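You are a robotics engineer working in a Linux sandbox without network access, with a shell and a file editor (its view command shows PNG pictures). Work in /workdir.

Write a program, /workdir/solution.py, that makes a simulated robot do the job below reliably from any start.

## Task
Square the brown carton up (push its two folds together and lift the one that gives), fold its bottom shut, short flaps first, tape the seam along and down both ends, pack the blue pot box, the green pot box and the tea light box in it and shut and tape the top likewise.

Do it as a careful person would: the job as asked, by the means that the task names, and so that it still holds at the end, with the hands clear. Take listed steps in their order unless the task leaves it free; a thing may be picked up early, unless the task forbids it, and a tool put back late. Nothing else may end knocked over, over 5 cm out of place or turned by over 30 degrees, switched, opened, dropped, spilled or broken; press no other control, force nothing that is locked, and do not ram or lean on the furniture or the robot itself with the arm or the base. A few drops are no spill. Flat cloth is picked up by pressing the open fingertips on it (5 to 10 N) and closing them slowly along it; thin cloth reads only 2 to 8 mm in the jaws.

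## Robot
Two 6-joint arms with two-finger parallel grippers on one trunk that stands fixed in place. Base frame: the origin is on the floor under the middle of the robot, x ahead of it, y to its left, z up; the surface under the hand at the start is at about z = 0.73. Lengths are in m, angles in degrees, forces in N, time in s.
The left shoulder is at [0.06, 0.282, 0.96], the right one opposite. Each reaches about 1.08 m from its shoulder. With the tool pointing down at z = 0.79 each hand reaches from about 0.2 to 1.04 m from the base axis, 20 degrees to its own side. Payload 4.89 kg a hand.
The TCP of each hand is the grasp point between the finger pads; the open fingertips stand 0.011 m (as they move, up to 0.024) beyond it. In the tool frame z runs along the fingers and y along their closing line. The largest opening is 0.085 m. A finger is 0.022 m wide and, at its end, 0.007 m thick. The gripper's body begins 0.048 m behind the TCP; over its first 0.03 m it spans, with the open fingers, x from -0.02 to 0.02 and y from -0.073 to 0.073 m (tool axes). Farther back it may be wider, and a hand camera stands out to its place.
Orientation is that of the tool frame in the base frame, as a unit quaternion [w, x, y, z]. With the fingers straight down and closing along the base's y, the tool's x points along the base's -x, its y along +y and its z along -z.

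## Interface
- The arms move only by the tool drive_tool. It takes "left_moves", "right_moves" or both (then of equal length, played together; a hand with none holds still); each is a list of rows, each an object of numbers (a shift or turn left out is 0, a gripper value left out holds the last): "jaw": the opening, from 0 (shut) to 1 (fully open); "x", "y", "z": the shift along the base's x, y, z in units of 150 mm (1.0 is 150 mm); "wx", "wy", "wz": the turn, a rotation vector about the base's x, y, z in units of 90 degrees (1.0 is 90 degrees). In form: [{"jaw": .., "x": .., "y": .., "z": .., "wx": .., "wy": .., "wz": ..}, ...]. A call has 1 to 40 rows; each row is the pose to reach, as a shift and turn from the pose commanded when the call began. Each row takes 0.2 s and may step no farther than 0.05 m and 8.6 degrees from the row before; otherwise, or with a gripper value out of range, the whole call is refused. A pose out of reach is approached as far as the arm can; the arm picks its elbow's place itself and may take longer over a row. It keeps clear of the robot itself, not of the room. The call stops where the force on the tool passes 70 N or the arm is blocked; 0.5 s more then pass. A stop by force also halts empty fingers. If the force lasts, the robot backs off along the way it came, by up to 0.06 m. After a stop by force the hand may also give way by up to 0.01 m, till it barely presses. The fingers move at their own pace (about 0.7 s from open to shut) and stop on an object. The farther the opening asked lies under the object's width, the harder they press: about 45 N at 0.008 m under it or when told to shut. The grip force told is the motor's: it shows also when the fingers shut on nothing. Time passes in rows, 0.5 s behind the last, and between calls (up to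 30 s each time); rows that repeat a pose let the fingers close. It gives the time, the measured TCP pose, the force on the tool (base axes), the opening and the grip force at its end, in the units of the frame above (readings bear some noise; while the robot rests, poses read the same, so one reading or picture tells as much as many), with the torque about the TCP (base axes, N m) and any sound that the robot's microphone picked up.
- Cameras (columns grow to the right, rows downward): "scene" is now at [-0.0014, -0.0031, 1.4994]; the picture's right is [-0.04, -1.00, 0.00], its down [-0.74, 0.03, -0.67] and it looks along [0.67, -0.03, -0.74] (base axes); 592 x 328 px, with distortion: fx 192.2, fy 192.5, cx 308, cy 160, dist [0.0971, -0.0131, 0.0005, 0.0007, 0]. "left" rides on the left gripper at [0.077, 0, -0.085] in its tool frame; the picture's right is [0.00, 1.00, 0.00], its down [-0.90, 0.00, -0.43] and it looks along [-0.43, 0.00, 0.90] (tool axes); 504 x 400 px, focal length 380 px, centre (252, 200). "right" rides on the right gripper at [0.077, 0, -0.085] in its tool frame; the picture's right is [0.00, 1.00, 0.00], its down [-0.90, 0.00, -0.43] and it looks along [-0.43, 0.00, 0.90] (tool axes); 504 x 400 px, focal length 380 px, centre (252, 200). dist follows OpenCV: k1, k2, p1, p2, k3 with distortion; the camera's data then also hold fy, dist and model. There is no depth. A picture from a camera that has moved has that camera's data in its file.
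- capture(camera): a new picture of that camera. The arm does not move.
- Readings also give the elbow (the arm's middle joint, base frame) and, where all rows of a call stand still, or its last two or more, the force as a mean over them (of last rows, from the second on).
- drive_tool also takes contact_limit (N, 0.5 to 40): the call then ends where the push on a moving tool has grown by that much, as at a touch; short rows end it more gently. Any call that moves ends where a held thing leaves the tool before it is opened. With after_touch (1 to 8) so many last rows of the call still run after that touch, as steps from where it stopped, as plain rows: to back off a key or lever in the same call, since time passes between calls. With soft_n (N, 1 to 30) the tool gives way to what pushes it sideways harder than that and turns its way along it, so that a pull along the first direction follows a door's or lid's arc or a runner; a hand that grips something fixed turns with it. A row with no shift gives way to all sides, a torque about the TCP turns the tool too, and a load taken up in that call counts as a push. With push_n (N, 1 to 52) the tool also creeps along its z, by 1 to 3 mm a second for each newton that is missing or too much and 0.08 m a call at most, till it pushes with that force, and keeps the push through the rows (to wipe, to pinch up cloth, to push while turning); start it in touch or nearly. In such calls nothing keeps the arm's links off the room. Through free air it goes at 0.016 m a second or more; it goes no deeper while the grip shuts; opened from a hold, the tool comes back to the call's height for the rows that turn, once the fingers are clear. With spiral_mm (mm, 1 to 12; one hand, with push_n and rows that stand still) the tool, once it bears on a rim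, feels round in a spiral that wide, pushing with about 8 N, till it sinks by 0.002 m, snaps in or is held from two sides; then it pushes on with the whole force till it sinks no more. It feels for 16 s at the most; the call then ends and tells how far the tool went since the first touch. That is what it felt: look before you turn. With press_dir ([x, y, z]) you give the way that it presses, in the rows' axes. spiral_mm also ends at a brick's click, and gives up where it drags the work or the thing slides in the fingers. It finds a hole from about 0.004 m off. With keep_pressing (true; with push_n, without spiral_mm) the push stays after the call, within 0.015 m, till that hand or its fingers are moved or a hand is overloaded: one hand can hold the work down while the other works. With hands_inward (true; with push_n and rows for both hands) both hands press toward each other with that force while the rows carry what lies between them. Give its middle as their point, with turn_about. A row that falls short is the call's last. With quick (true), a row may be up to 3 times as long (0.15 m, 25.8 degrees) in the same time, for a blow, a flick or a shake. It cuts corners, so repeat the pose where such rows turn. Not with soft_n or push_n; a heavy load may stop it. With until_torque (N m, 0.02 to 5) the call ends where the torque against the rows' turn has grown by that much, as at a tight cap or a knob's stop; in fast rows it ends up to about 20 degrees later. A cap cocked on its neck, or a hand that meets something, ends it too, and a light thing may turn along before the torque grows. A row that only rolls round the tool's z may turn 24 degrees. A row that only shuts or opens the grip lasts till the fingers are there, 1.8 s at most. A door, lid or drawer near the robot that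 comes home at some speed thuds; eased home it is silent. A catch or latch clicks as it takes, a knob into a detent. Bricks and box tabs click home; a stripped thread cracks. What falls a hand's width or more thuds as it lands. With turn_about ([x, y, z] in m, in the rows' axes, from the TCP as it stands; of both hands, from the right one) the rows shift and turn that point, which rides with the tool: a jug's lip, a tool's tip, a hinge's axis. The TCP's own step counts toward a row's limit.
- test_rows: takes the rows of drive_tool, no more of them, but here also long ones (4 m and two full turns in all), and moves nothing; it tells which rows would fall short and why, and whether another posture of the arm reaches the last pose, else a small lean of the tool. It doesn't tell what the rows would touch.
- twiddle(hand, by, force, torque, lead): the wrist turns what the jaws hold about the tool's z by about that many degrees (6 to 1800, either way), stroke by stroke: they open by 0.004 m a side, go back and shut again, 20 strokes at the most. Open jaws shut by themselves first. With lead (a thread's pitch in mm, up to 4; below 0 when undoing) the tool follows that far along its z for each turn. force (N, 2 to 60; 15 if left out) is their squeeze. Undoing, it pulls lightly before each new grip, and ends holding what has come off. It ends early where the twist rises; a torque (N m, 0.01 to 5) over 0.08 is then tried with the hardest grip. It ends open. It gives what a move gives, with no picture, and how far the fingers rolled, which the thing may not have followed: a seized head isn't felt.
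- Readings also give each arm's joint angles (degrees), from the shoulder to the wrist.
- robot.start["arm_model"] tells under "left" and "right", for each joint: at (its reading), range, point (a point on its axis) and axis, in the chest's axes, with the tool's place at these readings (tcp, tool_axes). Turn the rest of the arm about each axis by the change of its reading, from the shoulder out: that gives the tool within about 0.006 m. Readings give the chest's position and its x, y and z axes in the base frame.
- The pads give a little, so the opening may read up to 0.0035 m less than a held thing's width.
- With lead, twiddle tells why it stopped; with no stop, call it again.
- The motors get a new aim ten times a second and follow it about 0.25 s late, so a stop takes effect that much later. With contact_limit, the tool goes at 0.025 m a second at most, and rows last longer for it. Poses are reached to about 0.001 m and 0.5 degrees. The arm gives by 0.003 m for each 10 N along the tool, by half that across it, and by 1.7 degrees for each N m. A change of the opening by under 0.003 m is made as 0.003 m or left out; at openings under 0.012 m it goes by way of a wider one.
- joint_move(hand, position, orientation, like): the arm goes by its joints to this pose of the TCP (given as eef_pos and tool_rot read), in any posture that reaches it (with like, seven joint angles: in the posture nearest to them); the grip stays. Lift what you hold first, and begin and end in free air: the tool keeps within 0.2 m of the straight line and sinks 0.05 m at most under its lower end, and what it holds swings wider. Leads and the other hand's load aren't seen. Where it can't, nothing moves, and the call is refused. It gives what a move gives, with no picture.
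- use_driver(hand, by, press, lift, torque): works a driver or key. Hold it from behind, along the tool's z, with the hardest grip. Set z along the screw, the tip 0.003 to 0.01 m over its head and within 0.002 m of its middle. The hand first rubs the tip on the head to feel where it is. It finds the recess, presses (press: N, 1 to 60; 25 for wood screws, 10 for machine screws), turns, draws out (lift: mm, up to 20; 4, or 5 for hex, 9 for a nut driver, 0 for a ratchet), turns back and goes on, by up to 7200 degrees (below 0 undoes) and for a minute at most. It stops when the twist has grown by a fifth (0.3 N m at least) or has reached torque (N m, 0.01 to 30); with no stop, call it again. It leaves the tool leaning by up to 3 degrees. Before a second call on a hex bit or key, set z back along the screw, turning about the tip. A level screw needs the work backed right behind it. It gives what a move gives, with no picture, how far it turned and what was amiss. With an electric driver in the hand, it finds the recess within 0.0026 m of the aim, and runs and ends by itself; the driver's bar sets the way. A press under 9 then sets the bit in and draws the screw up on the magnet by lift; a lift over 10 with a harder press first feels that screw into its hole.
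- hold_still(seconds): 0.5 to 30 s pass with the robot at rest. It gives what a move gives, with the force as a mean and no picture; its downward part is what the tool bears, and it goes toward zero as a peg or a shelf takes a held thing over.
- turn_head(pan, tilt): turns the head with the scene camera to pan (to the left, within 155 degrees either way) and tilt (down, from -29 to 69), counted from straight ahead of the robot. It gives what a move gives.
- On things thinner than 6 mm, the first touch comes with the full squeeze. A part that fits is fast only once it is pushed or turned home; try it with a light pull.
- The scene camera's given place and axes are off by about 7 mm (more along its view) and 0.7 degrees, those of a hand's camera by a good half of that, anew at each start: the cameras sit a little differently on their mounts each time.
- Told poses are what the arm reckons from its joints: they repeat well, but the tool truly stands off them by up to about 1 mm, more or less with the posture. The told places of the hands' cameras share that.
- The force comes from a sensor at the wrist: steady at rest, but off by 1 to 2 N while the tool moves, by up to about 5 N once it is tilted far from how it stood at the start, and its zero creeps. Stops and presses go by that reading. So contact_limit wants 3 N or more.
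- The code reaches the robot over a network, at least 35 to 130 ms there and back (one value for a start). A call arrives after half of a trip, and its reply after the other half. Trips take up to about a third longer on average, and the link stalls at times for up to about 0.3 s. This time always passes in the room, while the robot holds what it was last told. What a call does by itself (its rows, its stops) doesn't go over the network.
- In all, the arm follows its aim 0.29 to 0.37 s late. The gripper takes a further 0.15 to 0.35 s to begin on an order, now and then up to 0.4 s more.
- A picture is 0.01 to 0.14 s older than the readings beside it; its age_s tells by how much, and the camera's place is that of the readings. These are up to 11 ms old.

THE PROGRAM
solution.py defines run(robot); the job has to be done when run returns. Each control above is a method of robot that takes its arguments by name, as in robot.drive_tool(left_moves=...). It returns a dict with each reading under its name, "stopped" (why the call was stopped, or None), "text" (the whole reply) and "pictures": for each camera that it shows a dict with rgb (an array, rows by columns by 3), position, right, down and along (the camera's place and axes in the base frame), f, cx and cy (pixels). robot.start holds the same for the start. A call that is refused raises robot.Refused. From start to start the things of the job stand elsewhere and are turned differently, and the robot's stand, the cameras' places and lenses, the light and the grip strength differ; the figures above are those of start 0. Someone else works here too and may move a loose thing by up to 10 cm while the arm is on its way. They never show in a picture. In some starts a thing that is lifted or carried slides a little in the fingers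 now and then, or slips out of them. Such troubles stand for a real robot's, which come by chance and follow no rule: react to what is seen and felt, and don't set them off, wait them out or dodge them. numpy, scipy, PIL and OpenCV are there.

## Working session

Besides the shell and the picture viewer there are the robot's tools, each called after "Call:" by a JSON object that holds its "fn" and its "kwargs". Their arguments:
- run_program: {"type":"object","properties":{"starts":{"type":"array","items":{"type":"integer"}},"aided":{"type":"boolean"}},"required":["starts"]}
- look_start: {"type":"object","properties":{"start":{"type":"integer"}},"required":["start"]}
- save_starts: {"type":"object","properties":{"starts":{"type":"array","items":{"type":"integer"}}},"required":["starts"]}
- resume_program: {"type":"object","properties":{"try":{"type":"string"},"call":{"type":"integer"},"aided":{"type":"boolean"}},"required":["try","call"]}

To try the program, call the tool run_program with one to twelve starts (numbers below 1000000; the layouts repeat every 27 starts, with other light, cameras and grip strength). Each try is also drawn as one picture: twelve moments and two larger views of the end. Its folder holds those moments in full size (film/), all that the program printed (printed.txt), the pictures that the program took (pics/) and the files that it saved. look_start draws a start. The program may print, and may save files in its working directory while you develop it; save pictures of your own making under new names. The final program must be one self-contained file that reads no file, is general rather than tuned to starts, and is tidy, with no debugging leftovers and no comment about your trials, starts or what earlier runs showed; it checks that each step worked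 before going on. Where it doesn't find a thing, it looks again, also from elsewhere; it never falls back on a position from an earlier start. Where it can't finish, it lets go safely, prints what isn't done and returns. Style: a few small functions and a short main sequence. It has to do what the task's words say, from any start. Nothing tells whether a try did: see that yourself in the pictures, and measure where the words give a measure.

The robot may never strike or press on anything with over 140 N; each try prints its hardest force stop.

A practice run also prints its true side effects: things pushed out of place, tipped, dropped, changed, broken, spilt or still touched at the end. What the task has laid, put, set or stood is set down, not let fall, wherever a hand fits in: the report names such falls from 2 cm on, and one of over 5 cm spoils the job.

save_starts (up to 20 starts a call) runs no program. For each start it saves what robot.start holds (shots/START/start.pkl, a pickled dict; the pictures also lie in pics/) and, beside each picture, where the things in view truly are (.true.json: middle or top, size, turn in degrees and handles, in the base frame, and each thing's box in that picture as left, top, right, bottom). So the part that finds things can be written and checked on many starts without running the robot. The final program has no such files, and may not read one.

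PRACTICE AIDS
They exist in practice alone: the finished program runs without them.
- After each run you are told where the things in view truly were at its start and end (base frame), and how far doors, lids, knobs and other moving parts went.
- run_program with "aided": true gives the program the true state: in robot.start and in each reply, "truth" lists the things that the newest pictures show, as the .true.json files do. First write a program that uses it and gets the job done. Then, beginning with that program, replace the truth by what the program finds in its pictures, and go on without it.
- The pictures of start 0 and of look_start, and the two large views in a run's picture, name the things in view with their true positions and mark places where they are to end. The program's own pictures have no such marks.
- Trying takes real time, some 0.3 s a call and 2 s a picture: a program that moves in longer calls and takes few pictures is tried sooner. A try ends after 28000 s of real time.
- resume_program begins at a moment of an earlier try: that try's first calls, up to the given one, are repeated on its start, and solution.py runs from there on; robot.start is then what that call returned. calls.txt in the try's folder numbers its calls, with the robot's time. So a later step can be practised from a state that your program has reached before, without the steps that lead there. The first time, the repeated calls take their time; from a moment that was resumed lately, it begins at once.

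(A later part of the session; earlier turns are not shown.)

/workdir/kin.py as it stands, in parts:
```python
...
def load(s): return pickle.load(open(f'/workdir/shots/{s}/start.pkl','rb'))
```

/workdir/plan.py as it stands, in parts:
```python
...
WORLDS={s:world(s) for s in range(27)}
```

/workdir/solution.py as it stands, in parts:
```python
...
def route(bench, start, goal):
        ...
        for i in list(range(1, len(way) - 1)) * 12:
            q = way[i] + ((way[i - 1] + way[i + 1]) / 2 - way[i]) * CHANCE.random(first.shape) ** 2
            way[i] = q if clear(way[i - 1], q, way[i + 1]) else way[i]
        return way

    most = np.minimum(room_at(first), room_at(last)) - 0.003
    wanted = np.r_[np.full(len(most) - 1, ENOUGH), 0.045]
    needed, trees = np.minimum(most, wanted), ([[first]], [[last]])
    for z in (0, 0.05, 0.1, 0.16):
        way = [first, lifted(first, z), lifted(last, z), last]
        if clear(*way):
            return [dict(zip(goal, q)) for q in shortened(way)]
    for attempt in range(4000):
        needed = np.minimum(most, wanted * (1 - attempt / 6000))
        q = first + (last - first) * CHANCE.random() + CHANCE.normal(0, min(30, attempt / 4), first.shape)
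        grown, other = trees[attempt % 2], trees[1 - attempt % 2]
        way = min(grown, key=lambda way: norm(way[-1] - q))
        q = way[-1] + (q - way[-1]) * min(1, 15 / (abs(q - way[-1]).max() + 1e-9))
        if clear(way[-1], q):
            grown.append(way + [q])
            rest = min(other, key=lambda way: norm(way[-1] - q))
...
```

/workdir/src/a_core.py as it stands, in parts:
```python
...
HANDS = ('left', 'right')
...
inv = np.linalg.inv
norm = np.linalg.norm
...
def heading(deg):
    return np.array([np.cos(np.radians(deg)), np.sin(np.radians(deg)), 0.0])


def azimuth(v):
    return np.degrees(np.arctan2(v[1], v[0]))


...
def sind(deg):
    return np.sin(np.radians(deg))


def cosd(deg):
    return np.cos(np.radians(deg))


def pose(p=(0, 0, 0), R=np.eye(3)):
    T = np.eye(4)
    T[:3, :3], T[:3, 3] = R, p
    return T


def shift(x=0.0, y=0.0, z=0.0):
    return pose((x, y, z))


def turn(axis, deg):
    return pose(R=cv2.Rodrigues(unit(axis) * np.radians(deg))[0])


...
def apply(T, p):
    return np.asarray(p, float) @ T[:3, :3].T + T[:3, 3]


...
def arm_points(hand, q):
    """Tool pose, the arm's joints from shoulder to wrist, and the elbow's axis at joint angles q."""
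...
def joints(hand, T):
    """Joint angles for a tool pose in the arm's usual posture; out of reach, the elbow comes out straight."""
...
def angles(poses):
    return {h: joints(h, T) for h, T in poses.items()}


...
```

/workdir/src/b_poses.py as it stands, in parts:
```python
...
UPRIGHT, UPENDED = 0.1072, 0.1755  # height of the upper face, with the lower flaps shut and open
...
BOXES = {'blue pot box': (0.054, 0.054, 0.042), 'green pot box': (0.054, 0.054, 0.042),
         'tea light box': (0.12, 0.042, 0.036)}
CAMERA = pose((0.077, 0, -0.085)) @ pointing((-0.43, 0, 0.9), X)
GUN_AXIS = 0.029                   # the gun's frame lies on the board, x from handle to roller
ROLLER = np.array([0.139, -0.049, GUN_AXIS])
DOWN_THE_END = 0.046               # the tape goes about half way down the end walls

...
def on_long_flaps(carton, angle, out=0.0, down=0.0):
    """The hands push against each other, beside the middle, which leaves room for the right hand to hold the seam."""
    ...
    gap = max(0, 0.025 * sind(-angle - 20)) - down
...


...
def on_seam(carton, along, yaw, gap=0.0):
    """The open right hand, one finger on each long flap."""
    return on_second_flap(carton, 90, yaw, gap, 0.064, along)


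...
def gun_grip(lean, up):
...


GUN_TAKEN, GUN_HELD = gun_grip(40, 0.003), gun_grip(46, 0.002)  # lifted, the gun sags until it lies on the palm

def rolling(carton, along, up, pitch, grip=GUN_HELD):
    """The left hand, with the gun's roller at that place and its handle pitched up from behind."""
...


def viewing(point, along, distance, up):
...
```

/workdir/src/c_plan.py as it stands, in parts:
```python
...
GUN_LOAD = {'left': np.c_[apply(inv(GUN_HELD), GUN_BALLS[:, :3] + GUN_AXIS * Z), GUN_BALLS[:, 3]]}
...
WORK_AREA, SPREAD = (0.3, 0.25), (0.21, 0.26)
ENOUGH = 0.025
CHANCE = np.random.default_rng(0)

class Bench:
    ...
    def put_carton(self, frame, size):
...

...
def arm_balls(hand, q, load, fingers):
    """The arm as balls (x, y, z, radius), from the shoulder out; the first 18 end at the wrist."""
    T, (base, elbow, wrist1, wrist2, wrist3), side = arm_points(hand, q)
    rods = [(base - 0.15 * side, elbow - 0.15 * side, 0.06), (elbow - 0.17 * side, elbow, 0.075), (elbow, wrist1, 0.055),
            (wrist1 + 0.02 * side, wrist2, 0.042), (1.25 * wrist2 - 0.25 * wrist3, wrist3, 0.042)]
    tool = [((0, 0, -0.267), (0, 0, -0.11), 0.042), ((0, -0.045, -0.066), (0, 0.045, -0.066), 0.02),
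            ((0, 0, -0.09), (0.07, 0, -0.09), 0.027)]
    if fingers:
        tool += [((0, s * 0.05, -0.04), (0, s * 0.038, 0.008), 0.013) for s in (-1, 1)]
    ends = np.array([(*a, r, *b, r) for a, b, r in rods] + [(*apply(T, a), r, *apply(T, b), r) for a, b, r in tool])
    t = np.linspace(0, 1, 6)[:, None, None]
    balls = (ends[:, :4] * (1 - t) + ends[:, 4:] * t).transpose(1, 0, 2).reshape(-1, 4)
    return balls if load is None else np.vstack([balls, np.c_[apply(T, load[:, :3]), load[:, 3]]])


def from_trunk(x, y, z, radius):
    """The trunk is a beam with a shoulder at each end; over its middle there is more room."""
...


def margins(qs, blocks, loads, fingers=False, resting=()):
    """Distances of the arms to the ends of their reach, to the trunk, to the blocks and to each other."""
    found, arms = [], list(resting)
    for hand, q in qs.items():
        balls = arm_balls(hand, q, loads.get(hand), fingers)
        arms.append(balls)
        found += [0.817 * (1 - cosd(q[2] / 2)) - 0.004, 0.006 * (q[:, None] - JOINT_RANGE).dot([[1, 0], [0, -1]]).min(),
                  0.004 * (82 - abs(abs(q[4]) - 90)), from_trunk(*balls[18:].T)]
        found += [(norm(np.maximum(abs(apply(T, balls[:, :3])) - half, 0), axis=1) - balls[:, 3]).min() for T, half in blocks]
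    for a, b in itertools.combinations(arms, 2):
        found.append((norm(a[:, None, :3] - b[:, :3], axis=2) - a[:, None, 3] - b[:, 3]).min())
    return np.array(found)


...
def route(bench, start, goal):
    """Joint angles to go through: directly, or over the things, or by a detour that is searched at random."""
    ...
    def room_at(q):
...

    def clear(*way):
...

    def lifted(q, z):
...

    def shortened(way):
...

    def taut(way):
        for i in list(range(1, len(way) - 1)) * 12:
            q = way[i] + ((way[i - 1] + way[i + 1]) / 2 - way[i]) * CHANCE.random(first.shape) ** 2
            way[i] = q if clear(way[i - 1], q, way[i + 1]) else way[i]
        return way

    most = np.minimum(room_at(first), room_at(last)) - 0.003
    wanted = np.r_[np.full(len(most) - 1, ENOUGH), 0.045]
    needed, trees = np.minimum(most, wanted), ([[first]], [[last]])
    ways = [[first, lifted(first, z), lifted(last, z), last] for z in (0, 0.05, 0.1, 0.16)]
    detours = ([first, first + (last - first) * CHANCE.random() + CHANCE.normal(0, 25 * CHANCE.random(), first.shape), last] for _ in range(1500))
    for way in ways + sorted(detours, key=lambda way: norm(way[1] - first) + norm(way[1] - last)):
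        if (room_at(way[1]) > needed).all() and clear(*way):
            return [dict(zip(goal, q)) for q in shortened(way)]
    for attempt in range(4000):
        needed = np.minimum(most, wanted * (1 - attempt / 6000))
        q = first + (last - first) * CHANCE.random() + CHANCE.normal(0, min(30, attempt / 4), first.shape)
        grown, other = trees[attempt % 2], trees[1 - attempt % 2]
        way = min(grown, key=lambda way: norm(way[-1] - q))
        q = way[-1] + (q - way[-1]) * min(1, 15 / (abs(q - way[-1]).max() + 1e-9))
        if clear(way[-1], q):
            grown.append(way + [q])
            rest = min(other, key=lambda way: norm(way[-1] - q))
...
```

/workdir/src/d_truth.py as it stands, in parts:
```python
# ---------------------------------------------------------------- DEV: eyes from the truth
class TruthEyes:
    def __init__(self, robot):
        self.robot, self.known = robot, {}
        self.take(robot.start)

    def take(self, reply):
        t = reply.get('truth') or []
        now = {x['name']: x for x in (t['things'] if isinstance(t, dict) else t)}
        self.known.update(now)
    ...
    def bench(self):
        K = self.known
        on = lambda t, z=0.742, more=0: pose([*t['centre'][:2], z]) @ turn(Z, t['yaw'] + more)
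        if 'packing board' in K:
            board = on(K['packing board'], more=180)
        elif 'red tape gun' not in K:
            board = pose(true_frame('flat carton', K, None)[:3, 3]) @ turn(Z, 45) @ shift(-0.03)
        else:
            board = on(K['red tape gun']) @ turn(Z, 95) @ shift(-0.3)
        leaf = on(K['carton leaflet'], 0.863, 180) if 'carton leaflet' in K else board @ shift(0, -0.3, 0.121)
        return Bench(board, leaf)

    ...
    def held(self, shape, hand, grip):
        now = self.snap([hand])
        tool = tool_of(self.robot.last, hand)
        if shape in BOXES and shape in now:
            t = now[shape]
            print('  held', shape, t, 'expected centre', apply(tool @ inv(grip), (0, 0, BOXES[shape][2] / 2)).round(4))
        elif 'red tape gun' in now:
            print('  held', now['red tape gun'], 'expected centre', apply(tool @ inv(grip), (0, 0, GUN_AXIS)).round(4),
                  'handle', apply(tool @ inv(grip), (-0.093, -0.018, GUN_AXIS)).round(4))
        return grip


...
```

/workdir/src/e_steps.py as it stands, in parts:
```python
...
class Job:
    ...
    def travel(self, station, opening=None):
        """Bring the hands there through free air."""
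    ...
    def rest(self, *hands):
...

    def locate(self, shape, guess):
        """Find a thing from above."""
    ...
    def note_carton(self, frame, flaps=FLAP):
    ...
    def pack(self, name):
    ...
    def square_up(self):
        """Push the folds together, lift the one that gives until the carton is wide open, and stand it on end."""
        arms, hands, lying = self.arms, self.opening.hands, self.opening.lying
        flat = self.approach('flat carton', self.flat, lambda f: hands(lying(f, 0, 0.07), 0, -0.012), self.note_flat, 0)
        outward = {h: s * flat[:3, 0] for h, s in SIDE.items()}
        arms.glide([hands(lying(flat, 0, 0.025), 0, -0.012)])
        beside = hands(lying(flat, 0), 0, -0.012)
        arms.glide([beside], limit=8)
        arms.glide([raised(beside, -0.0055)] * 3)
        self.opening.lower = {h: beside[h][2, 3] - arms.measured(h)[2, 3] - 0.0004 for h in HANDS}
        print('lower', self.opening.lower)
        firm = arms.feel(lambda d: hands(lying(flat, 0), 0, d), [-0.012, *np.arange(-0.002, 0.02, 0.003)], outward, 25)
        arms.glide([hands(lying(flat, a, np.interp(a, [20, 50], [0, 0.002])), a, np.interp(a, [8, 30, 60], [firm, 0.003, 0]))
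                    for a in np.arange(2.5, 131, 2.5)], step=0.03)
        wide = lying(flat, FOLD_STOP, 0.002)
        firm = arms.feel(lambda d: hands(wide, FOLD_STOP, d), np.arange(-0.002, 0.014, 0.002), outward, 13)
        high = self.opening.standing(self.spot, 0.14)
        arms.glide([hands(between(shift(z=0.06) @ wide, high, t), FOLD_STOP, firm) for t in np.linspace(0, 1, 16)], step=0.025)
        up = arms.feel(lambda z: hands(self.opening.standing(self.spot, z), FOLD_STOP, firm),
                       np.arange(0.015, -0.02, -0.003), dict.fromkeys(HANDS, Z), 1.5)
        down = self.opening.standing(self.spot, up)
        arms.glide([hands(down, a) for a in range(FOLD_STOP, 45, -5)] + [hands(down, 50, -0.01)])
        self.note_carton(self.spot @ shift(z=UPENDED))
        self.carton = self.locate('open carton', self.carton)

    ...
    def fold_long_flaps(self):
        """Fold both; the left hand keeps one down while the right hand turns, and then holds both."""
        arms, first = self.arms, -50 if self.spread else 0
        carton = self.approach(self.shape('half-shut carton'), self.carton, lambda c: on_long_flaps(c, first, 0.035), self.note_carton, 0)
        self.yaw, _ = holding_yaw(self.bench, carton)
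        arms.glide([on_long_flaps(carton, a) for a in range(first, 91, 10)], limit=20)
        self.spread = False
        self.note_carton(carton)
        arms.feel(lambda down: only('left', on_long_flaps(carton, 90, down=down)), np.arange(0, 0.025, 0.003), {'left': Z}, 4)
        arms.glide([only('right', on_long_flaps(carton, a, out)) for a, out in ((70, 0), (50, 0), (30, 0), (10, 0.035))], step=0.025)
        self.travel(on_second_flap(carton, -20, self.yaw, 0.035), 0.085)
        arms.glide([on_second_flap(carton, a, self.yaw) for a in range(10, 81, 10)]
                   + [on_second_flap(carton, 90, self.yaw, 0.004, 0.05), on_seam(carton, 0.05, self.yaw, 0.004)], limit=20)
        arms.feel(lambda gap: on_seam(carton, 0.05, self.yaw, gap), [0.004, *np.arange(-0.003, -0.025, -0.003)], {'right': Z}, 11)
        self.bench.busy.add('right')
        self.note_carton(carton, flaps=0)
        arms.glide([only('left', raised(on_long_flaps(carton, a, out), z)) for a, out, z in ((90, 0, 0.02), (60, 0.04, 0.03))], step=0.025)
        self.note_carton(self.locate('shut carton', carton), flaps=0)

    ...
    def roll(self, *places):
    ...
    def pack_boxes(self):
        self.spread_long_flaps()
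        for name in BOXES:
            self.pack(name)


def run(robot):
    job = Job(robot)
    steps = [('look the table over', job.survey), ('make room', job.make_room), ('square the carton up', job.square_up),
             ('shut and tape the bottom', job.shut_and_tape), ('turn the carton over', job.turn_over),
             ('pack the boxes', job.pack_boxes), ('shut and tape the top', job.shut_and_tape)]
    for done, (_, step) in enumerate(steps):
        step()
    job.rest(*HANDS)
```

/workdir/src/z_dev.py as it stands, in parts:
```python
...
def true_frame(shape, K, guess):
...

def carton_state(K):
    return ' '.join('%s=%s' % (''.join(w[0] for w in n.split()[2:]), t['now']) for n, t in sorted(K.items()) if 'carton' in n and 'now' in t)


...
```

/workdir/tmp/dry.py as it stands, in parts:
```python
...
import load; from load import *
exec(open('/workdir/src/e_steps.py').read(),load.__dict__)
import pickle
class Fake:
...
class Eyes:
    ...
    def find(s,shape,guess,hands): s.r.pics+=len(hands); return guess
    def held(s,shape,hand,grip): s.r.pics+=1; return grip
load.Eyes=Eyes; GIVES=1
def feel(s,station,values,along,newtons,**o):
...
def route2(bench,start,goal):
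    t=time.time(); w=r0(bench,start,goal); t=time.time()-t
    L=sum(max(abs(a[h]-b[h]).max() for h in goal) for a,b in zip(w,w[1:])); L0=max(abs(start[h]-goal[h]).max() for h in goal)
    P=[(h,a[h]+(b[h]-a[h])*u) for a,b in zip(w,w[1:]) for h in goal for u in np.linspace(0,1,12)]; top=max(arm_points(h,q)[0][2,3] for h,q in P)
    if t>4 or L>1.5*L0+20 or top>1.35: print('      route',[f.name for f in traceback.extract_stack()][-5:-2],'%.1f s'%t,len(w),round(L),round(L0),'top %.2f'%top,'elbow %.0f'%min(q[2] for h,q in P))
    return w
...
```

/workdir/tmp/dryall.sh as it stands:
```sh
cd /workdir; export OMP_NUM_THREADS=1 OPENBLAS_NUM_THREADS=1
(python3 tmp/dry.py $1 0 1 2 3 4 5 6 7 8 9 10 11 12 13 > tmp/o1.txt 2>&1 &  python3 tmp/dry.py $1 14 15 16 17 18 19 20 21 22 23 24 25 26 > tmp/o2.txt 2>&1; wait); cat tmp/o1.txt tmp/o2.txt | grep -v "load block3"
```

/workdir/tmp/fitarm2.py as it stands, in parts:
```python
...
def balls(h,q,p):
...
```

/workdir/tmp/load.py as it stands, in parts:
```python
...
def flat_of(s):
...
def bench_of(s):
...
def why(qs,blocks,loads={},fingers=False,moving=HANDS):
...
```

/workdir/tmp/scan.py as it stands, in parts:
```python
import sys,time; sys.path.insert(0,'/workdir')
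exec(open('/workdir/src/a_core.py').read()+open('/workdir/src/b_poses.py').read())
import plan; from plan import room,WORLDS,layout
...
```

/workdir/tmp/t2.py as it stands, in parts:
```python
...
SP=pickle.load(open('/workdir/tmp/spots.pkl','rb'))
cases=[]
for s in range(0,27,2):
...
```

```bash
cd /workdir && cat > tmp/t3.py <<'E'
src=open('/workdir/tmp/t2.py').read(); exec(src[:src.index('res=[]')])
s,c,blocks,R,a,e=cases[4]; qr=joints('right',on_seam(c,0.05,20)['right'])
def show(way):
    for p,q in zip(way,way[1:]):
        for t in np.linspace(0,1,6):
            v=p+(q-p)*t; T,pts,_=arm_points('left',v); print(v.round(),T[:3,3],'roller',apply(T@inv(GUN_HELD),ROLLER),'w3',pts[4],why({'left':v,'right':qr},blocks,GUN_LOAD,True,['left']))
        print()
show([a,e])
for args in [(0.08,0.14,0.16,70,-30),(0,0.2,0.16,70,-60)]:
    along,y,up,pitch,yw=args; show([a,joints('left',rolling(c@shift(along,y)@turn(Z,yw),0,up,pitch)['left']),e])
E
python3 tmp/t3.py
```

```text
[-18.589  36.118 100.144 153.293  53.243 117.107] [ 52.948   4.787 119.508 168.347 109.86   -8.304]
[-19.  36. 100. 153.  53. 117.] [0.787 0.371 0.864] roller [0.894 0.196 0.841] w3 [0.687 0.49  1.049] (0.057, 'left load block0')
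[ -4.  30. 104. 156.  65.  92.] [0.746 0.233 0.893] roller [0.764 0.043 0.816] w3 [0.655 0.331 1.095] (0.055, 'left load block0')
[ 10.  24. 108. 159.  76.  67.] [0.678 0.115 0.929] roller [ 0.632 -0.028  0.788] w3 [0.581 0.193 1.137] (-0.038, 'cam-cam')
[ 24.  17. 112. 162.  87.  42.] [0.59  0.021 0.971] roller [ 0.535 -0.039  0.782] w3 [0.474 0.087 1.173] (-0.037, 'load-w3')
[ 39.  11. 116. 165.  99.  17.] [ 0.486 -0.045  1.018] roller [ 0.478 -0.024  0.813] w3 [0.347 0.02  1.205] (0.004, 'load-w2')
[ 53.   5. 120. 168. 110.  -8.] [ 0.374 -0.081  1.069] roller [ 0.446 -0.013  0.888] w3 [ 0.213 -0.004  1.232] (0.025, 'left load block2')

[-19.  36. 100. 153.  53. 117.] [0.787 0.371 0.864] roller [0.894 0.196 0.841] w3 [0.687 0.49  1.049] (0.057, 'left load block0')
[-19.  21. 103. 141.  51.  74.] [0.748 0.356 0.983] roller [0.759 0.158 0.928] w3 [0.648 0.481 1.164] (0.069, 'left load block2')
[-19.   7. 105. 128.  50.  31.] [0.686 0.333 1.086] roller [0.628 0.173 0.968] w3 [0.585 0.463 1.263] (0.017, 'load-fing')
[-20.  -8. 108. 115.  48. -12.] [0.605 0.302 1.168] roller [0.543 0.22  0.989] w3 [0.505 0.438 1.341] (0.046, 'load-cam')
[-20. -23. 110. 103.  46. -55.] [0.512 0.265 1.226] roller [0.513 0.258 1.02 ] w3 [0.411 0.407 1.395] (0.093, 'left lim1')
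[-21. -37. 113.  90.  44. -97.] [0.413 0.225 1.259] roller [0.509 0.249 1.078] w3 [0.312 0.372 1.422] (0.005, 'left lim1')

[-21. -37. 113.  90.  44. -97.] [0.413 0.225 1.259] roller [0.509 0.249 1.078] w3 [0.312 0.372 1.422] (0.005, 'left lim1')
[ -6. -29. 114. 106.  57. -80.] [0.436 0.194 1.209] roller [0.508 0.243 1.022] w3 [0.352 0.316 1.4  ] (0.055, 'left lim1')
[  9. -20. 115. 121.  71. -62.] [0.456 0.142 1.164] roller [0.515 0.215 0.981] w3 [0.368 0.237 1.369] (0.048, 'left load block2')
[ 24. -12. 117. 137.  84. -44.] [0.458 0.072 1.126] roller [0.516 0.159 0.948] w3 [0.351 0.148 1.329] (0.007, 'left load block2')
[ 38.  -4. 118. 153.  97. -26.] [ 0.433 -0.007  1.094] roller [0.495 0.079 0.918] w3 [0.298 0.062 1.283] (-0.024, 'left load block2')
[ 53.   5. 120. 168. 110.  -8.] [ 0.374 -0.081  1.069] roller [ 0.446 -0.013  0.888] w3 [ 0.213 -0.004  1.232] (0.025, 'left load block2')

[-19.  36. 100. 153.  53. 117.] [0.787 0.371 0.864] roller [0.894 0.196 0.841] w3 [0.687 0.49  1.049] (0.057, 'left load block0')
[-23.  22. 100. 129.  53.  61.] [0.735 0.398 0.967] roller [0.722 0.203 0.902] w3 [0.657 0.523 1.159] (0.073, 'left load block2')
[-26.   8. 100. 106.  53.   5.] [0.654 0.403 1.064] roller [0.555 0.27  0.941] w3 [0.595 0.537 1.256] (0.028, 'left load block2')
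[-30.  -6. 100.  82.  53. -50.] [0.55  0.382 1.148] roller [0.454 0.339 0.97 ] w3 [0.51  0.529 1.336] (0.143, 'left load block2')
[ -34.  -20.  100.   58.   52. -106.] [0.434 0.335 1.215] roller [0.423 0.338 1.008] w3 [0.409 0.496 1.393] (0.106, 'left lim1')
[ -38.  -34.  100.   34.   52. -162.] [0.315 0.262 1.259] roller [0.41  0.235 1.078] w3 [0.301 0.44  1.422] (0.022, 'left lim1')

[ -38.  -34.  100.   34.   52. -162.] [0.315 0.262 1.259] roller [0.41  0.235 1.078] w3 [0.301 0.44  1.422] (0.022, 'left lim1')
[ -20.  -27.  104.   61.   64. -131.] [0.357 0.272 1.191] roller [0.414 0.303 0.995] w3 [0.377 0.393 1.399] (0.069, 'left lim1')
[  -2.  -19.  108.   88.   75. -101.] [0.417 0.236 1.134] roller [0.467 0.327 0.956] w3 [0.419 0.297 1.368] (0.116, 'left lim1')
[ 17. -11. 112. 115.  87. -70.] [0.46  0.148 1.094] roller [0.516 0.271 0.938] w3 [0.408 0.178 1.328] (0.049, 'left load block2')
[ 35.  -3. 116. 142.  98. -39.] [0.45  0.03  1.073] roller [0.514 0.147 0.916] w3 [0.335 0.067 1.283] (-0.026, 'left load block2')
[ 53.   5. 120. 168. 110.  -8.] [ 0.374 -0.081  1.069] roller [ 0.446 -0.013  0.888] w3 [ 0.213 -0.004  1.232] (0.025, 'left load block2')
```

```bash
cd /workdir && python3 - <<'E'
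p='src/c_plan.py'; s=open(p).read()
s=s.replace("""    ways = [[first, lifted(first, z), lifted(last, z), last] for z in (0, 0.05, 0.1, 0.16)]
    detours = ([first, first + (last - first) * CHANCE.random() + CHANCE.normal(0, 25 * CHANCE.random(), first.shape), last] for _ in range(1500))
    for way in ways + sorted(detours, key=lambda way: norm(way[1] - first) + norm(way[1] - last)):
        if (room_at(way[1]) > needed).all() and clear(*way):
            return [dict(zip(goal, q)) for q in shortened(way)]
""","""    for z in (0, 0.05, 0.1, 0.16):
        way = [first, lifted(first, z), lifted(last, z), last]
        if clear(*way):
            return [dict(zip(goal, q)) for q in shortened(way)]
""")
s=s.replace("""from_trunk(*balls[18:].T)]
""","""from_trunk(*balls[18:].T), HEADROOM - balls[-6:, 2].max()]
""").replace("ENOUGH = 0.025\n","ENOUGH, HEADROOM = 0.025, 1.27\n")
s=s.replace("to the trunk, to the blocks","to the trunk, to the headroom, to the blocks")
open(p,'w').write(s)
E
cat > tmp/t3.py <<'E'
src=open('/workdir/tmp/t2.py').read(); exec(src[:src.index('cases=[]')])
for s in range(0,27,2):
  for z in (UPENDED,UPRIGHT):
    b=bench_of(s); c=SP[s]@shift(z=z); gun=b.gun; b.gun=None; b.boxes={}; b.put_carton(c,(0.21,0.16,z)); yaw=20; b.loads=dict(GUN_LOAD)
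    st=angles({**on_seam(c,0.05,yaw),'left':shift(z=0.09)@gun@GUN_TAKEN}); t=time.time()
    try: w=route(b,st,angles(rolling(c,-0.15,-0.03,70)))
    except Trouble as e: print(s,z,e); continue
    P=[a['left']+(b['left']-a['left'])*u for a,b in zip(w,w[1:]) for u in np.linspace(0,1,12)]; TP=np.array([arm_points('left',q)[0][:3,3] for q in P])
    print(s,z,'%.1f s'%(time.time()-t),len(w),'L',round(sum(abs(a['left']-b['left']).max() for a,b in zip(w,w[1:]))),'top %.2f'%TP[:,2].max(),'len %.2f'%norm(np.diff(TP,axis=0),axis=1).sum(),np.min(P,axis=0).round(),np.max(P,axis=0).round())
E
python3 tmp/t3.py
```

```text
0 0.1755 0.6 s 7 L 176 top 1.09 len 0.99 [-14.   7.  68. 127.  55.  -8.] [ 53.  53. 112. 167. 125. 122.]
0 0.1072 0.5 s 8 L 150 top 1.11 len 1.00 [-14.   1.  68. 127.  55.  -8.] [ 53.  53. 113. 177. 119. 122.]
2 0.1755 1.2 s 5 L 153 top 1.12 len 0.84 [ -8. -18.  91. 155.  57.  -7.] [ 54.  42. 130. 166. 111. 129.]
2 0.1072 0.9 s 5 L 158 top 1.13 len 0.97 [ -8. -16.  91. 134.  57.  -7.] [ 54.  42. 127. 176. 119. 129.]
4 0.1755 0.8 s 6 L 170 top 1.16 len 1.00 [-19. -13. 100. 136.  53.  -8.] [ 53.  36. 131. 168. 116. 117.]
4 0.1072 0.8 s 6 L 159 top 1.09 len 0.89 [-19.   7. 100. 153.  53.  -8.] [ 65.  36. 137. 188. 147. 117.]
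6 0.1755 0.8 s 6 L 180 top 1.17 len 0.93 [-13.  -7. 101. 150.  55. -16.] [ 52.  36. 128. 168. 115. 124.]
6 0.1072 0.7 s 6 L 155 top 1.03 len 0.83 [-18. -12. 101. 158.  55.  -9.] [ 52.  36. 145. 180. 109. 124.]
8 0.1755 0.5 s 5 L 157 top 1.07 len 0.90 [-17.  -2. 101. 121.  54. -15.] [ 51.  36. 124. 171. 109. 120.]
8 0.1072 0.5 s 6 L 161 top 1.09 len 0.82 [-17. -11. 101. 155.  54. -15.] [ 51.  36. 140. 194. 109. 120.]
10 0.1755 1.1 s 6 L 183 top 1.07 len 1.08 [-23.  -6.  83. 142.  52.  -9.] [ 62.  45. 138. 166. 136. 114.]
10 0.1072 0.5 s 4 L 149 top 1.17 len 1.08 [-23. -16.  83. 142.  52.  -4.] [ 57.  45. 137. 178. 140. 114.]
12 0.1755 0.7 s 5 L 206 top 1.16 len 1.09 [-15.   0.  71. 125.  54. -32.] [ 62.  51. 116. 167. 133. 121.]
12 0.1072 0.5 s 5 L 169 top 1.03 len 0.97 [-15.  -4.  71. 142.  54.  -8.] [ 57.  51. 132. 177. 113. 121.]
14 0.1755 0.8 s 5 L 189 top 1.13 len 0.95 [-13. -12.  95. 145.  55. -10.] [ 52.  39. 122. 168. 109. 123.]
14 0.1072 0.5 s 4 L 159 top 1.16 len 1.08 [-13.   1.  95. 155.  55. -12.] [ 62.  39. 133. 178. 137. 123.]
16 0.1755 0.6 s 5 L 173 top 1.10 len 0.89 [-16. -11.  86. 119.  54.  -6.] [ 55.  44. 113. 166. 121. 121.]
16 0.1072 0.7 s 5 L 175 top 1.13 len 0.96 [-16.  -0.  86. 150.  54.  -6.] [ 58.  44. 129. 189. 140. 121.]
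18 0.1755 1.2 s 6 L 194 top 1.18 len 1.01 [-19.  -9. 101. 153.  53. -27.] [ 53.  36. 138. 170. 127. 116.]
18 0.1072 0.8 s 6 L 165 top 1.08 len 0.82 [-19.  -6. 101. 153.  53.  -9.] [ 53.  36. 135. 181. 138. 116.]
20 0.1755 0.5 s 6 L 172 top 1.10 len 0.94 [-13. -13.  98. 158.  56.  -9.] [ 57.  38. 137. 168. 133. 125.]
20 0.1072 0.9 s 6 L 198 top 1.08 len 1.01 [-13.  10.  98. 155.  56.  -9.] [ 65.  38. 128. 179. 140. 125.]
22 0.1755 1.2 s 6 L 195 top 1.18 len 0.96 [-21. -34.  83. 139.  52.  -9.] [ 55.  45. 129. 169. 115. 110.]
22 0.1072 1.6 s 5 L 216 top 1.09 len 0.97 [-21. -17.  83. 127.  52. -15.] [ 55.  45. 136. 182. 109. 110.]
24 0.1755 0.5 s 7 L 180 top 1.14 len 0.94 [-15. -14.  96. 137.  55. -15.] [ 51.  39. 132. 171. 103. 123.]
24 0.1072 0.6 s 5 L 151 top 1.17 len 0.92 [-15. -21.  96. 155.  55. -15.] [ 51.  39. 131. 183. 111. 123.]
26 0.1755 1.1 s 6 L 145 top 1.17 len 0.91 [ -9. -10.  85. 138.  56.  -3.] [ 59.  45. 114. 163. 136. 128.]
26 0.1072 1.1 s 5 L 171 top 1.08 len 1.07 [ -9.  -1.  85. 147.  56.  -3.] [ 64.  45. 131. 186. 128. 128.]
```

```bash
cd /workdir && cat build.sh && python3 - <<'E'
import re,sys
sys.path.insert(0,'/workdir/tmp')
p='src/b_poses.py'; s=open(p).read()
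s=s.replace("gun_grip(40, 0.003), gun_grip(46, 0.002)  # lifted, the gun sags until it lies on the palm","gun_grip(43, 0.003), gun_grip(45, 0.0025)  # lifted, the gun may sag until it lies on the palm")
s=s.replace("DOWN_THE_END = 0.046 ","DOWN_THE_END = 0.047 ")
open(p,'w').write(s)
p='src/e_steps.py'; s=open(p).read()
s=s.replace("        print('lower', self.opening.lower)\n","")
s=s.replace("""        self.spread = False
        self.note_carton(carton)
""","""        self.spread = False
        self.note_carton(carton)
        self.eyes.find('dev folded', carton, ['left'])  # DEV
""").replace("""self.yaw, 0.035), 0.085)
""","""self.yaw, 0.035), 0.085)
        self.eyes.find('dev hover', carton, HANDS)  # DEV
""").replace("""        self.bench.busy.add('right')
        self.roll((0.095""","""        self.bench.busy.add('right')
        self.eyes.held('tape gun', 'left', self.grip)  # DEV
        self.roll((0.095""").replace("""        for name in BOXES:
            self.pack(name)
""","""        for name in BOXES:
            self.pack(name)
        self.locate('open carton spread', self.carton)
""").replace("""    job.rest(*HANDS)
""","""    job.locate('taped carton', job.carton)
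    inspect_ends(job)  # DEV
    job.rest(*HANDS)
""")
open(p,'w').write(s)
from load import *
tab=[[*flat_of(k)[:2,3],*WORLDS[k][0][:2,3],azimuth(WORLDS[k][0][:3,0])] for k in range(27)]
p='src/d_truth.py'; s=open(p).read()
a=s.index("        elif 'red tape gun' not in K:"); b=s.index("        leaf = ")
s=s[:a]+"""        else:
            row = min(LAYOUTS, key=lambda r: norm(r[:2] - true_frame('flat carton', K, None)[:2, 3]))
            board = pose([*row[2:4], 0.742]) @ turn(Z, row[4] + 180)
"""+s[b:]
s=s.replace("class TruthEyes:","LAYOUTS = np.array(%r)\n\n\nclass TruthEyes:"%np.round(tab,3).tolist())
a=s.index("        elif 'red tape gun' in now:"); b=s.index("        return grip")
s=s[:a]+"""        elif shape == 'tape gun' and 'red tape gun' in now:
            grip = true_gun_grip(now['red tape gun'], tool)
"""+s[b:]
open(p,'w').write(s)
p='src/z_dev.py'; s=open(p).read()
s=s.replace("def carton_state(K):",'''def true_gun_grip(t, tool):
    from scipy.optimize import least_squares
    G = lambda x: shift(x[1], 0, x[2]) @ gun_grip(x[0], 0.003)
    def res(x):
        T = tool @ inv(G(x))
        return np.r_[apply(T, (0, 0, GUN_AXIS)) - t['centre'], apply(T, (-0.093, -0.018, GUN_AXIS)) - t['handles'][0], 0.001 * (np.degrees(np.arccos(T[2, 2])) - t['tilt']), x[2] * 0.5]
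    s = least_squares(res, [45, 0, 0], x_scale=[1, 0.001, 0.001])
    print('  true gun grip: lean %.1f along %.1f up %.1f  res' % (s.x[0], s.x[1] * 1000, s.x[2] * 1000), (s.fun * 1000).round(1))
    return G(s.x)


def inspect_ends(job):
    c, blocks = job.carton, job.bench.blocks(True)
    for s in (1, -1):
        point, stand = apply(c, (0.1 * s, 0, -0.03)), job.stand()
        views = [{h: viewing(point, -c[:3, :3] @ [s * cosd(a), sind(a), 0] * slant - Z, d, heading(b))} for h in HANDS for slant in (1.0, 0.7) for a in (0, 25, -25)
                 for d in (0.3, 0.24) for b in range(0, 360, 45)]
        def cost(v):
            (h, q), = angles(v).items()
            other = [arm_balls(o, stand[o], None, True) for o in HANDS if o != h]
            return abs(q - stand[h]).max() / 100 + 3 * (-(v[h] @ CAMERA)[2, 2]) - 200 * min(ENOUGH, *margins({h: q}, blocks, {}, True, other))
        v = min(views, key=cost)
        job.travel(v, 0.085)
        job.arms.robot.capture(camera=next(iter(v)))
        job.rest(*v)


def carton_state(K):''')
open(p,'w').write(s)
p='tmp/dry.py'; s=open(p).read()
s=s.replace("load.Eyes=Eyes;","zs=open('/workdir/src/z_dev.py').read(); exec(zs[zs.index('def inspect_ends'):zs.index('def carton_state')],load.__dict__); Fake.capture=lambda s,camera:None\nload.Eyes=Eyes;")
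open(p,'w').write(s)
s=open('tmp/dryall.sh').read().replace('grep -v "load block3"','grep -v "place>travel.*load block"'); open('tmp/dryall.sh','w').write(s)
print(np.round(tab,2)[:3])
for yaw in (20,35):
    T=on_seam(np.eye(4),0.05,yaw)['right']; print(yaw,[apply(T,(x,y,0.011)) for y in(-.046,.046) for x in (-.011,.011)])
print(apply(on_long_flaps(np.eye(4),90)['left'],(0,0,0.024)))
E
bash tmp/dryall.sh
```

```text
# build.sh truth | dev | final
cd /workdir/src
case $1 in
truth) cat a_core.py b_poses.py c_plan.py d_truth.py e_steps.py z_dev.py;;
dev) cat a_core.py b_poses.py c_plan.py d_vision.py e_steps.py z_dev.py;;
final) cat a_core.py b_poses.py c_plan.py d_vision.py e_steps.py;;
esac > ../solution.py
python3 -m py_compile ../solution.py && wc -l ../solution.py
[[   0.82    0.12    0.78    0.11 -135.  ]
 [   0.4     0.42    0.42    0.47  -90.  ]
 [   0.67    0.02    0.68    0.01 -135.  ]]
20 [array([0.004, 0.002, 0.   ]), array([0.01 , 0.018, 0.014]), array([ 0.09, -0.03,  0.  ]), array([ 0.096, -0.014,  0.014])]
35 [array([0.007, 0.013, 0.   ]), array([0.017, 0.027, 0.014]), array([ 0.083, -0.039,  0.   ]), array([ 0.093, -0.025,  0.014])]
[-0.03   0.026  0.007]
start 0 calls 367 pics 49 sim 730 s cpu 13 
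start 1 calls 364 pics 49 sim 727 s cpu 15 
start 2 calls 304 pics 42 sim 616 s cpu 9 
      route ['run', 'shut_and_tape', 'run_tape'] 1.9 s 6 267 125 top 1.18 elbow 95
start 3 calls 336 pics 46 sim 676 s cpu 13 
start 4 calls 319 pics 44 sim 648 s cpu 10 
start 5 calls 302 pics 42 sim 609 s cpu 10 
start 6 calls 322 pics 44 sim 650 s cpu 11 
start 7 calls 303 pics 42 sim 610 s cpu 10 
start 8 calls 303 pics 42 sim 620 s cpu 10 
start 9 calls 339 pics 46 sim 670 s cpu 12 
start 10 calls 340 pics 46 sim 688 s cpu 12 
start 11 calls 336 pics 46 sim 668 s cpu 13 
start 12 calls 338 pics 46 sim 679 s cpu 12 
start 13 calls 303 pics 42 sim 609 s cpu 9 
start 14 calls 303 pics 42 sim 613 s cpu 9 
start 15 calls 303 pics 42 sim 613 s cpu 9 
start 16 calls 320 pics 44 sim 642 s cpu 10 
start 17 calls 320 pics 44 sim 639 s cpu 13 
      run_tape>travel (0.004, 'load-cam')
start 18 calls 304 pics 42 sim 615 s cpu 10 
start 19 calls 341 pics 46 sim 680 s cpu 12 
start 20 calls 324 pics 44 sim 657 s cpu 11 
start 21 calls 339 pics 46 sim 672 s cpu 11 
      route ['run', 'shut_and_tape', 'run_tape'] 1.2 s 5 206 120 top 1.11 elbow 84
start 22 calls 321 pics 44 sim 652 s cpu 12 
start 23 calls 321 pics 44 sim 646 s cpu 10 
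start 24 calls 303 pics 42 sim 620 s cpu 10 
start 25 calls 321 pics 44 sim 651 s cpu 15 
start 26 calls 322 pics 44 sim 647 s cpu 11 
```

```bash
cd /workdir && python3 - <<'E'
p='src/b_poses.py'; s=open(p).read()
s=s.replace("gap, 0.064, along)","gap, 0.077, along)")
open(p,'w').write(s)
p='src/c_plan.py'; s=open(p).read()
s=s.replace("""        found.append((norm(a[:, None, :3] - b[:, :3], axis=2) - a[:, None, 3] - b[:, 3]).min())
""","""        gaps = norm(a[:, None, :3] - b[:, :3], axis=2) - a[:, None, 3] - b[:, 3]
        found += [part.min() for part in (gaps[:30], gaps[30:], gaps[:, :30], gaps[:, 30:])]
""").replace("np.r_[np.full(len(most) - 1, ENOUGH), 0.045]","np.r_[np.full(len(most) - 4, ENOUGH), np.full(4, 0.04)]").replace("the first 18 end at the wrist","the first 18 end at the wrist, the first 30 at the hand")
open(p,'w').write(s)
E
bash tmp/dryall.sh | grep -v "^start.* cpu [0-9]* $"; bash build.sh truth
```

```text
      route ['run', 'shut_and_tape', 'run_tape'] 1.6 s 5 220 111 top 1.15 elbow 96
      run_tape>travel (0.005, 'w3-elbow')
      route ['run', 'shut_and_tape', 'run_tape'] 2.2 s 6 219 115 top 1.07 elbow 102
      route ['run', 'shut_and_tape', 'run_tape'] 3.2 s 7 204 117 top 1.10 elbow 84
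1189 ../solution.py
```

Call:
{"fn": "run_program", "kwargs": {"starts": [54,55,56,59,62,64,71,76,79,80], "aided": true}}

```text
start 54: the program ran to its end; ended at 797 s after 415 calls; force stops 0; side effects: none; picture: runs/044_start54/film.png
truly, at the start (base frame, m): blue pot box middle [0.669, -0.038, 0.763], turned -82.0 degrees; brown carton inside top [0.841, 0.204, 0.815], turned -137.0 degrees; green pot box middle [0.496, -0.116, 0.763], turned 81.0 degrees; tea light box middle [0.515, -0.004, 0.76], turned -51.0 degrees; brown carton back bottom flap middle [0.71, 0.14, 0.753], turned to 0.0 degrees (shut 90.0, open 0.0); brown carton right bottom flap middle [0.69, 0.116, 0.746], turned to -0.0 degrees (shut 90.0, open 0.0); brown carton front bottom flap middle [0.812, 0.235, 0.744], turned to 0.0 degrees (shut 90.0, open 0.0); brown carton left bottom flap middle [0.837, 0.253, 0.75], turned to 0.0 degrees (shut 90.0, open 0.0); packing board middle [0.781, 0.109, 0.736], turned -135.0 degrees; brown carton back wall middle [0.768, 0.077, 0.753], turned to 178.0 degrees (shut 90.0, open 0.0); brown carton right wall middle [0.746, 0.056, 0.746], turned to 2.0 degrees (shut 90.0, open 0.0); brown carton right top flap middle [0.803, -0.004, 0.746], turned to -0.0 degrees (shut 90.0, open 0.0); brown carton left wall middle [0.893, 0.192, 0.75], turned to 2.0 degrees (shut 90.0, open 0.0); brown carton back top flap middle [0.827, 0.013, 0.753], turned to 0.0 degrees (shut 90.0, open 0.0); carton leaflet middle [0.941, -0.195, 0.863], turned -134.0 degrees; slotted kiln shelf middle [0.696, -0.251, 0.598], turned -135.0 degrees
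truly, at the end (base frame, m): brown carton middle [0.655, -0.014, 0.794], turned -134.0 degrees
truly, parts that move: brown carton back bottom flap turns from 90 (shut) to 0 (open) degrees: 0 at the start, 0 to 90.8 on the way, 90.2 at the end; brown carton right bottom flap turns from 90 (shut) to 0 (open) degrees: -0 at the start, -0 to 172 on the way, 99.7 at the end; brown carton front bottom flap turns from 90 (shut) to 0 (open) degrees: 0 at the start, 0 to 90.7 on the way, 90.1 at the end; brown carton left bottom flap turns from 90 (shut) to 0 (open) degrees: 0 at the start, 0 to 172 on the way, 95.9 at the end; brown carton back wall turns from 90 (shut) to 0 (open) degrees: 178 at the start, 45 to 178 on the way, 91.9 at the end; brown carton right wall turns from 90 (shut) to 0 (open) degrees: 2 at the start, 2 to 135 on the way, 88.1 at the end; brown carton right top flap turns from 90 (shut) to 0 (open) degrees: -0 at the start, -0 to 172 on the way, 101.7 at the end; brown carton left wall turns from 90 (shut) to 0 (open) degrees: 2 at the start, 2 to 135 on the way, 88.1 at the end
.3 -3.5] w0.0221 g35  
388 t750 run_tape>feel x3 L p[0.783 0.227 0.984] F[ 1.1  5.7 -3.5] w0.0221 g35  
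389 t751 run_tape>feel x3 L p[0.783 0.226 0.985] F[ 2.1  7.2 -3. ] w0.0221 g35  heard: rip
390 t752 run_tape>feel x3 L p[0.781 0.226 0.985] F[ 3.   7.2 -2.5] w0.0221 g35  
391 t754 run_tape>roll x6 L p[0.782 0.226 0.946] F[ 2.   6.9 -1.6] w0.0221 g35  heard: rip
392 t756 run_tape>roll x3 L p[0.774 0.218 0.956] F[ 1.6  5.6 -3.2] w0.0221 g35  
393 t757 run_tape>roll x3 L p[0.767 0.21  0.966] F[ 1.9  5.9 -3.1] w0.0221 g35  
394 t758 run_tape>roll x3 L p[0.759 0.201 0.974] F[ 2.5  5.7 -4.4] w0.0221 g35  heard: snap
395 t761 run_tape>roll x13 L p[0.793 0.236 1.021] F[-1.1  2.7 -3. ] w0.0221 g35  
396 t764 run_tape>let_go_of_seam x8 R p[ 0.645 -0.076  0.94 ] F[-0.6 -0.4  1.5] w0.0851 g0  
397 t768 return_gun>travel x19 L p[0.938 0.366 0.851] F[-1.   1.9 -2.9] w0.0221 g35  
398 t771 return_gun>feel x7 L p[0.938 0.365 0.787] F[-0.2  1.6 -3.4] w0.0221 g35  
399 t772 return_gun>feel x3 L p[0.938 0.365 0.78 ] F[-0.4  2.  -3.1] w0.0221 g35  
400 t773 return_gun>feel x3 L p[0.938 0.365 0.777] F[-1.2  1.6 -2.8] w0.0221 g35  
401 t774 return_gun>feel x3 L p[0.938 0.365 0.775] F[-1.2  1.2 -3.1] w0.0221 g35  
402 t776 return_gun>feel x3 L p[0.937 0.365 0.774] F[-1.3  0.8 -2.8] w0.0221 g35  
403 t777 return_gun>feel x3 L p[0.937 0.366 0.772] F[-1.1  0.5  0.7] w0.0221 g35  
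404 t780 return_gun x5 L p[0.938 0.365 0.771] F[-1.   2.5  0.7] w0.0515 g0  
405 t781 return_gun x6 L p[0.898 0.415 0.836] F[-0.5  1.5  0.3] w0.0515 g0  
406 t783 locate>travel x5 R p[0.622 0.011 1.059] F[-1.1 -0.3  1. ] w0.0851 g0  
407 locate>find right  bbf=90.2 btf=90.8 bw=91.9 fbf=90.1 ftf=90.7 lbf=95.9 ltf=101.0 lw=88.1 rtf=101.7 rw=88.1
  find taped carton off [1.7 -1.8 0.0 mm 0.2 deg]
408 t786 inspect_ends>travel x9 L p[0.685 0.251 0.947] F[-0.9  2.6  1.5] w0.0851 g0  
409 inspect_ends left  bbf=90.2 btf=90.8 bw=91.9 fbf=90.1 ftf=90.7 lbf=95.9 ltf=101.0 lw=88.1 rtf=101.7 rw=88.1
410 t791 inspect_ends>rest>travel x21 L p[0.45 0.45 1.05] F[-1.  -0.3  0.4] w0.0851 g0  
411 t793 inspect_ends>travel x8 R p[ 0.526 -0.142  0.904] F[-0.5 -0.6  1.7] w0.0851 g0  
412 inspect_ends right  bbf=90.2 btf=90.8 bw=91.9 fbf=90.1 ftf=90.7 lbf=95.9 ltf=101.0 lw=88.1 rtf=101.7 rw=88.1
413 t796 inspect_ends>rest>travel x11 R p[ 0.45 -0.45  1.05] F[-0.1 -0.2  0.5] w0.0851 g0  
414 t797 rest>travel x1 L p[0.45 0.45 1.05] F[-0.5  0.4  0.8] w0.0851 g0 R p[ 0.45  -0.45   1.049] F[-0.6 -0.4  0.2] w0.0851 g0  
415  scene

start 55: the program ran to its end; ended at 29 s after 17 calls; force stops 0; side effects: none; picture: runs/044_start55/film.png
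truly, at the start (base frame, m): brown carton middle [0.39, 0.486, 0.744], turned -86.0 degrees; blue pot box middle [0.371, 0.186, 0.763], turned 11.0 degrees; green pot box middle [0.427, 0.103, 0.763], turned -118.0 degrees; tea light box middle [0.267, 0.111, 0.76], turned 95.0 degrees; red tape gun middle [0.419, 0.777, 0.771], turned -5.0 degrees; brown carton left top flap middle [0.47, 0.522, 0.75], turned to 0.0 degrees (shut 90.0, open 0.0); brown carton left wall middle [0.388, 0.516, 0.75], turned to 2.0 degrees (shut 90.0, open 0.0); brown carton front top flap middle [0.476, 0.492, 0.744], turned to 0.0 degrees (shut 90.0, open 0.0); packing board middle [0.422, 0.474, 0.736], turned -90.0 degrees; brown carton back top flap middle [0.486, 0.352, 0.753], turned to 0.0 degrees (shut 90.0, open 0.0); brown carton back wall middle [0.4, 0.346, 0.753], turned to 178.0 degrees (shut 90.0, open 0.0); brown carton back bottom flap middle [0.314, 0.34, 0.753], turned to 0.0 degrees (shut 90.0, open 0.0); carton leaflet middle [0.766, 0.366, 0.863], turned -86.0 degrees
truly, at the end (base frame, m): blue pot box middle [0.37, 0.186, 0.763], turned 12.0 degrees; brown carton inside top [0.346, 0.483, 0.815], turned -86.0 degrees; green pot box middle [0.427, 0.103, 0.763], turned -118.0 degrees; tea light box middle [0.267, 0.111, 0.76], turned 95.0 degrees; brown carton right wall middle [0.402, 0.316, 0.746], turned to 2.0 degrees (shut 90.0, open 0.0); brown carton right bottom flap middle [0.32, 0.311, 0.746], turned to -0.0 degrees (shut 90.0, open 0.0); brown carton back wall middle [0.4, 0.346, 0.753], turned to 178.0 degrees (shut 90.0, open 0.0); brown carton back bottom flap middle [0.314, 0.34, 0.753], turned to 0.0 degrees (shut 90.0, open 0.0);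 packing board middle [0.422, 0.474, 0.736], turned -90.0 degrees; brown carton front bottom flap middle [0.304, 0.48, 0.744], turned to 0.0 degrees (shut 90.0, open 0.0); brown carton left wall middle [0.388, 0.516, 0.75], turned to 2.0 degrees (shut 90.0, open 0.0); brown carton left bottom flap middle [0.306, 0.51, 0.75], turned to 0.0 degrees (shut 90.0, open 0.0); brown carton left top flap middle [0.47, 0.522, 0.75], turned to 0.0 degrees (shut 90.0, open 0.0); carton leaflet middle [0.766, 0.366, 0.863], turned -86.0 degrees
truly, parts that move: brown carton left top flap turns from 90 (shut) to 0 (open) degrees: 0 at the start, 0 to 0 on the way, 0 at the end; brown carton left wall turns from 90 (shut) to 0 (open) degrees: 2 at the start, 2 to 2 on the way, 2 at the end; brown carton front top flap turns from 90 (shut) to 0 (open) degrees: 0 at the start, 0 to 0 on the way, 0 at the end; brown carton back top flap turns from 90 (shut) to 0 (open) degrees: 0 at the start, 0 to 0 on the way, 0 at the end; brown carton back wall turns from 90 (shut) to 0 (open) degrees: 178 at the start, 178 to 178 on the way, 178 at the end; brown carton back bottom flap turns from 90 (shut) to 0 (open) degrees: 0 at the start, 0 to 0 on the way, 0 at the end; brown carton right wall turns from 90 (shut) to 0 (open) degrees: 2 at the start, 2 to 2 on the way, 2 at the end; brown carton right top flap turns from 90 (shut) to 0 (open) degrees: -0 at the start, -0 to -0 on the way, -0 at the end
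avel x7 R p[0.412 0.131 1.157] F[0.2 0.1 1.2] w0.0851 g0  
  3 survey>survey left  
  4 survey>survey right  
  5 survey>survey scene  
  6 t8 make_room>locate>travel x11 L p[0.419 0.393 0.952] F[-0.2  0.9  0.2] w0.0851 g0  
  7 make_room>locate>find left  bbf=0.0 btf=0.0 bw=178.0 fbf=0.0 ftf=0.0 lbf=0.0 ltf=0.0 lw=2.0 rbf=-0.0 rtf=-0.0 rw=2.0
  find flat carton off [0.0 0.0 0.0 mm -0.0 deg]
  8 t17 make_room>set_aside>pick>rest>travel x19 R p[ 0.45  -0.45   1.051] F[-0.1  1.  -0.3] w0.0851 g0  
  9 t21 make_room>set_aside>pick>approach>travel x16 L p[0.371 0.186 0.868] F[-0.1  0.7 -0.4] w0.0765 g0  
 10 make_room>set_aside>pick>approach>find left  bbf=0.0 btf=0.0 bw=178.0 fbf=0.0 ftf=0.0 lbf=0.0 ltf=0.0 lw=2.0 rbf=-0.0 rtf=-0.0 rw=2.0
  find blue pot box off [0.0 0.0 0.0 mm 0.0 deg]
 11 t22 make_room>set_aside>pick x3 L p[0.371 0.185 0.822] F[0.  0.1 0. ] w0.0765 g0  
 12 t25 make_room>set_aside>pick x3 L p[0.371 0.186 0.788] F[ 0.1 -0.2  0. ] w0.0765 g0  
 13 t27 make_room>set_aside>pick>wait x6 L p[0.371 0.186 0.788] F[0.3 0.  0.1] w0.0531 g13  
 14 t28 make_room>set_aside>pick x6 L p[0.37  0.186 0.848] F[-0.3  0.2 -0.6] w0.0504 g0 STOP stopped in row 5 (left hand): the held thing left the tool; the commanded pose is now the measured one 
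Traceback (most recent call last):
  File "solution.py", line 1182, in run
    plain_run(logged)
    ~~~~~~~~~^^^^^^^^
  File "solution.py", line 1036, in run
    step()
    ~~~~^^
  File "solution.py", line 1158, in step
    return plain(job, *args)
  File "solution.py", line 843, in make_room
    self.set_aside(opening_area(self.flat) + opening_area(place))
    ~~~~~~~~~~~~~~^^^^^^^^^^^^^^^^^^^^^^^^^^^^^^^^^^^^^^^^^^^^^^^
  File "solution.py", line 817, in set_aside
    hand, place = self.pick(name, places)
                  ~~~~~~~~~^^^^^^^^^^^^^^
  File "solution.py", line 796, in pick
    arms.glide([{hand: shift(z=0.08) @ box @ grip}], holding=True)
    ~~~~~~~~~~^^^^^^^^^^^^^^^^^^^^^^^^^^^^^^^^^^^^^^^^^^^^^^^^^^^^
  File "solution.py", line 198, in glide
    stop = self.slide(path, *args, **options)
  File "solution.py", line 193, in slide
    raise Slipped('it slipped out of the fingers')
<run_path>.Slipped: it slipped out of the fingers

 15  scene  bbf=0.0 btf=0.0 bw=178.0 fbf=0.0 ftf=0.0 lbf=0.0 ltf=0.0 lw=2.0 rbf=-0.0 rtf=-0.0 rw=2.0
 16  left  bbf=0.0 btf=0.0 bw=178.0 fbf=0.0 ftf=0.0 lbf=0.0 ltf=0.0 lw=2.0 rbf=-0.0 rtf=-0.0 rw=2.0
 17  right  bbf=0.0 bw=178.0 fbf=0.0 lbf=0.0 ltf=0.0 lw=2.0 rbf=-0.0 rw=2.0

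start 56: the program ran to its end; ended at 172 s after 86 calls; force stops 0; side effects: carton back bottom is still touched; carton front bottom is still touched; tape gun is still touched; picture: runs/044_start56/film.png
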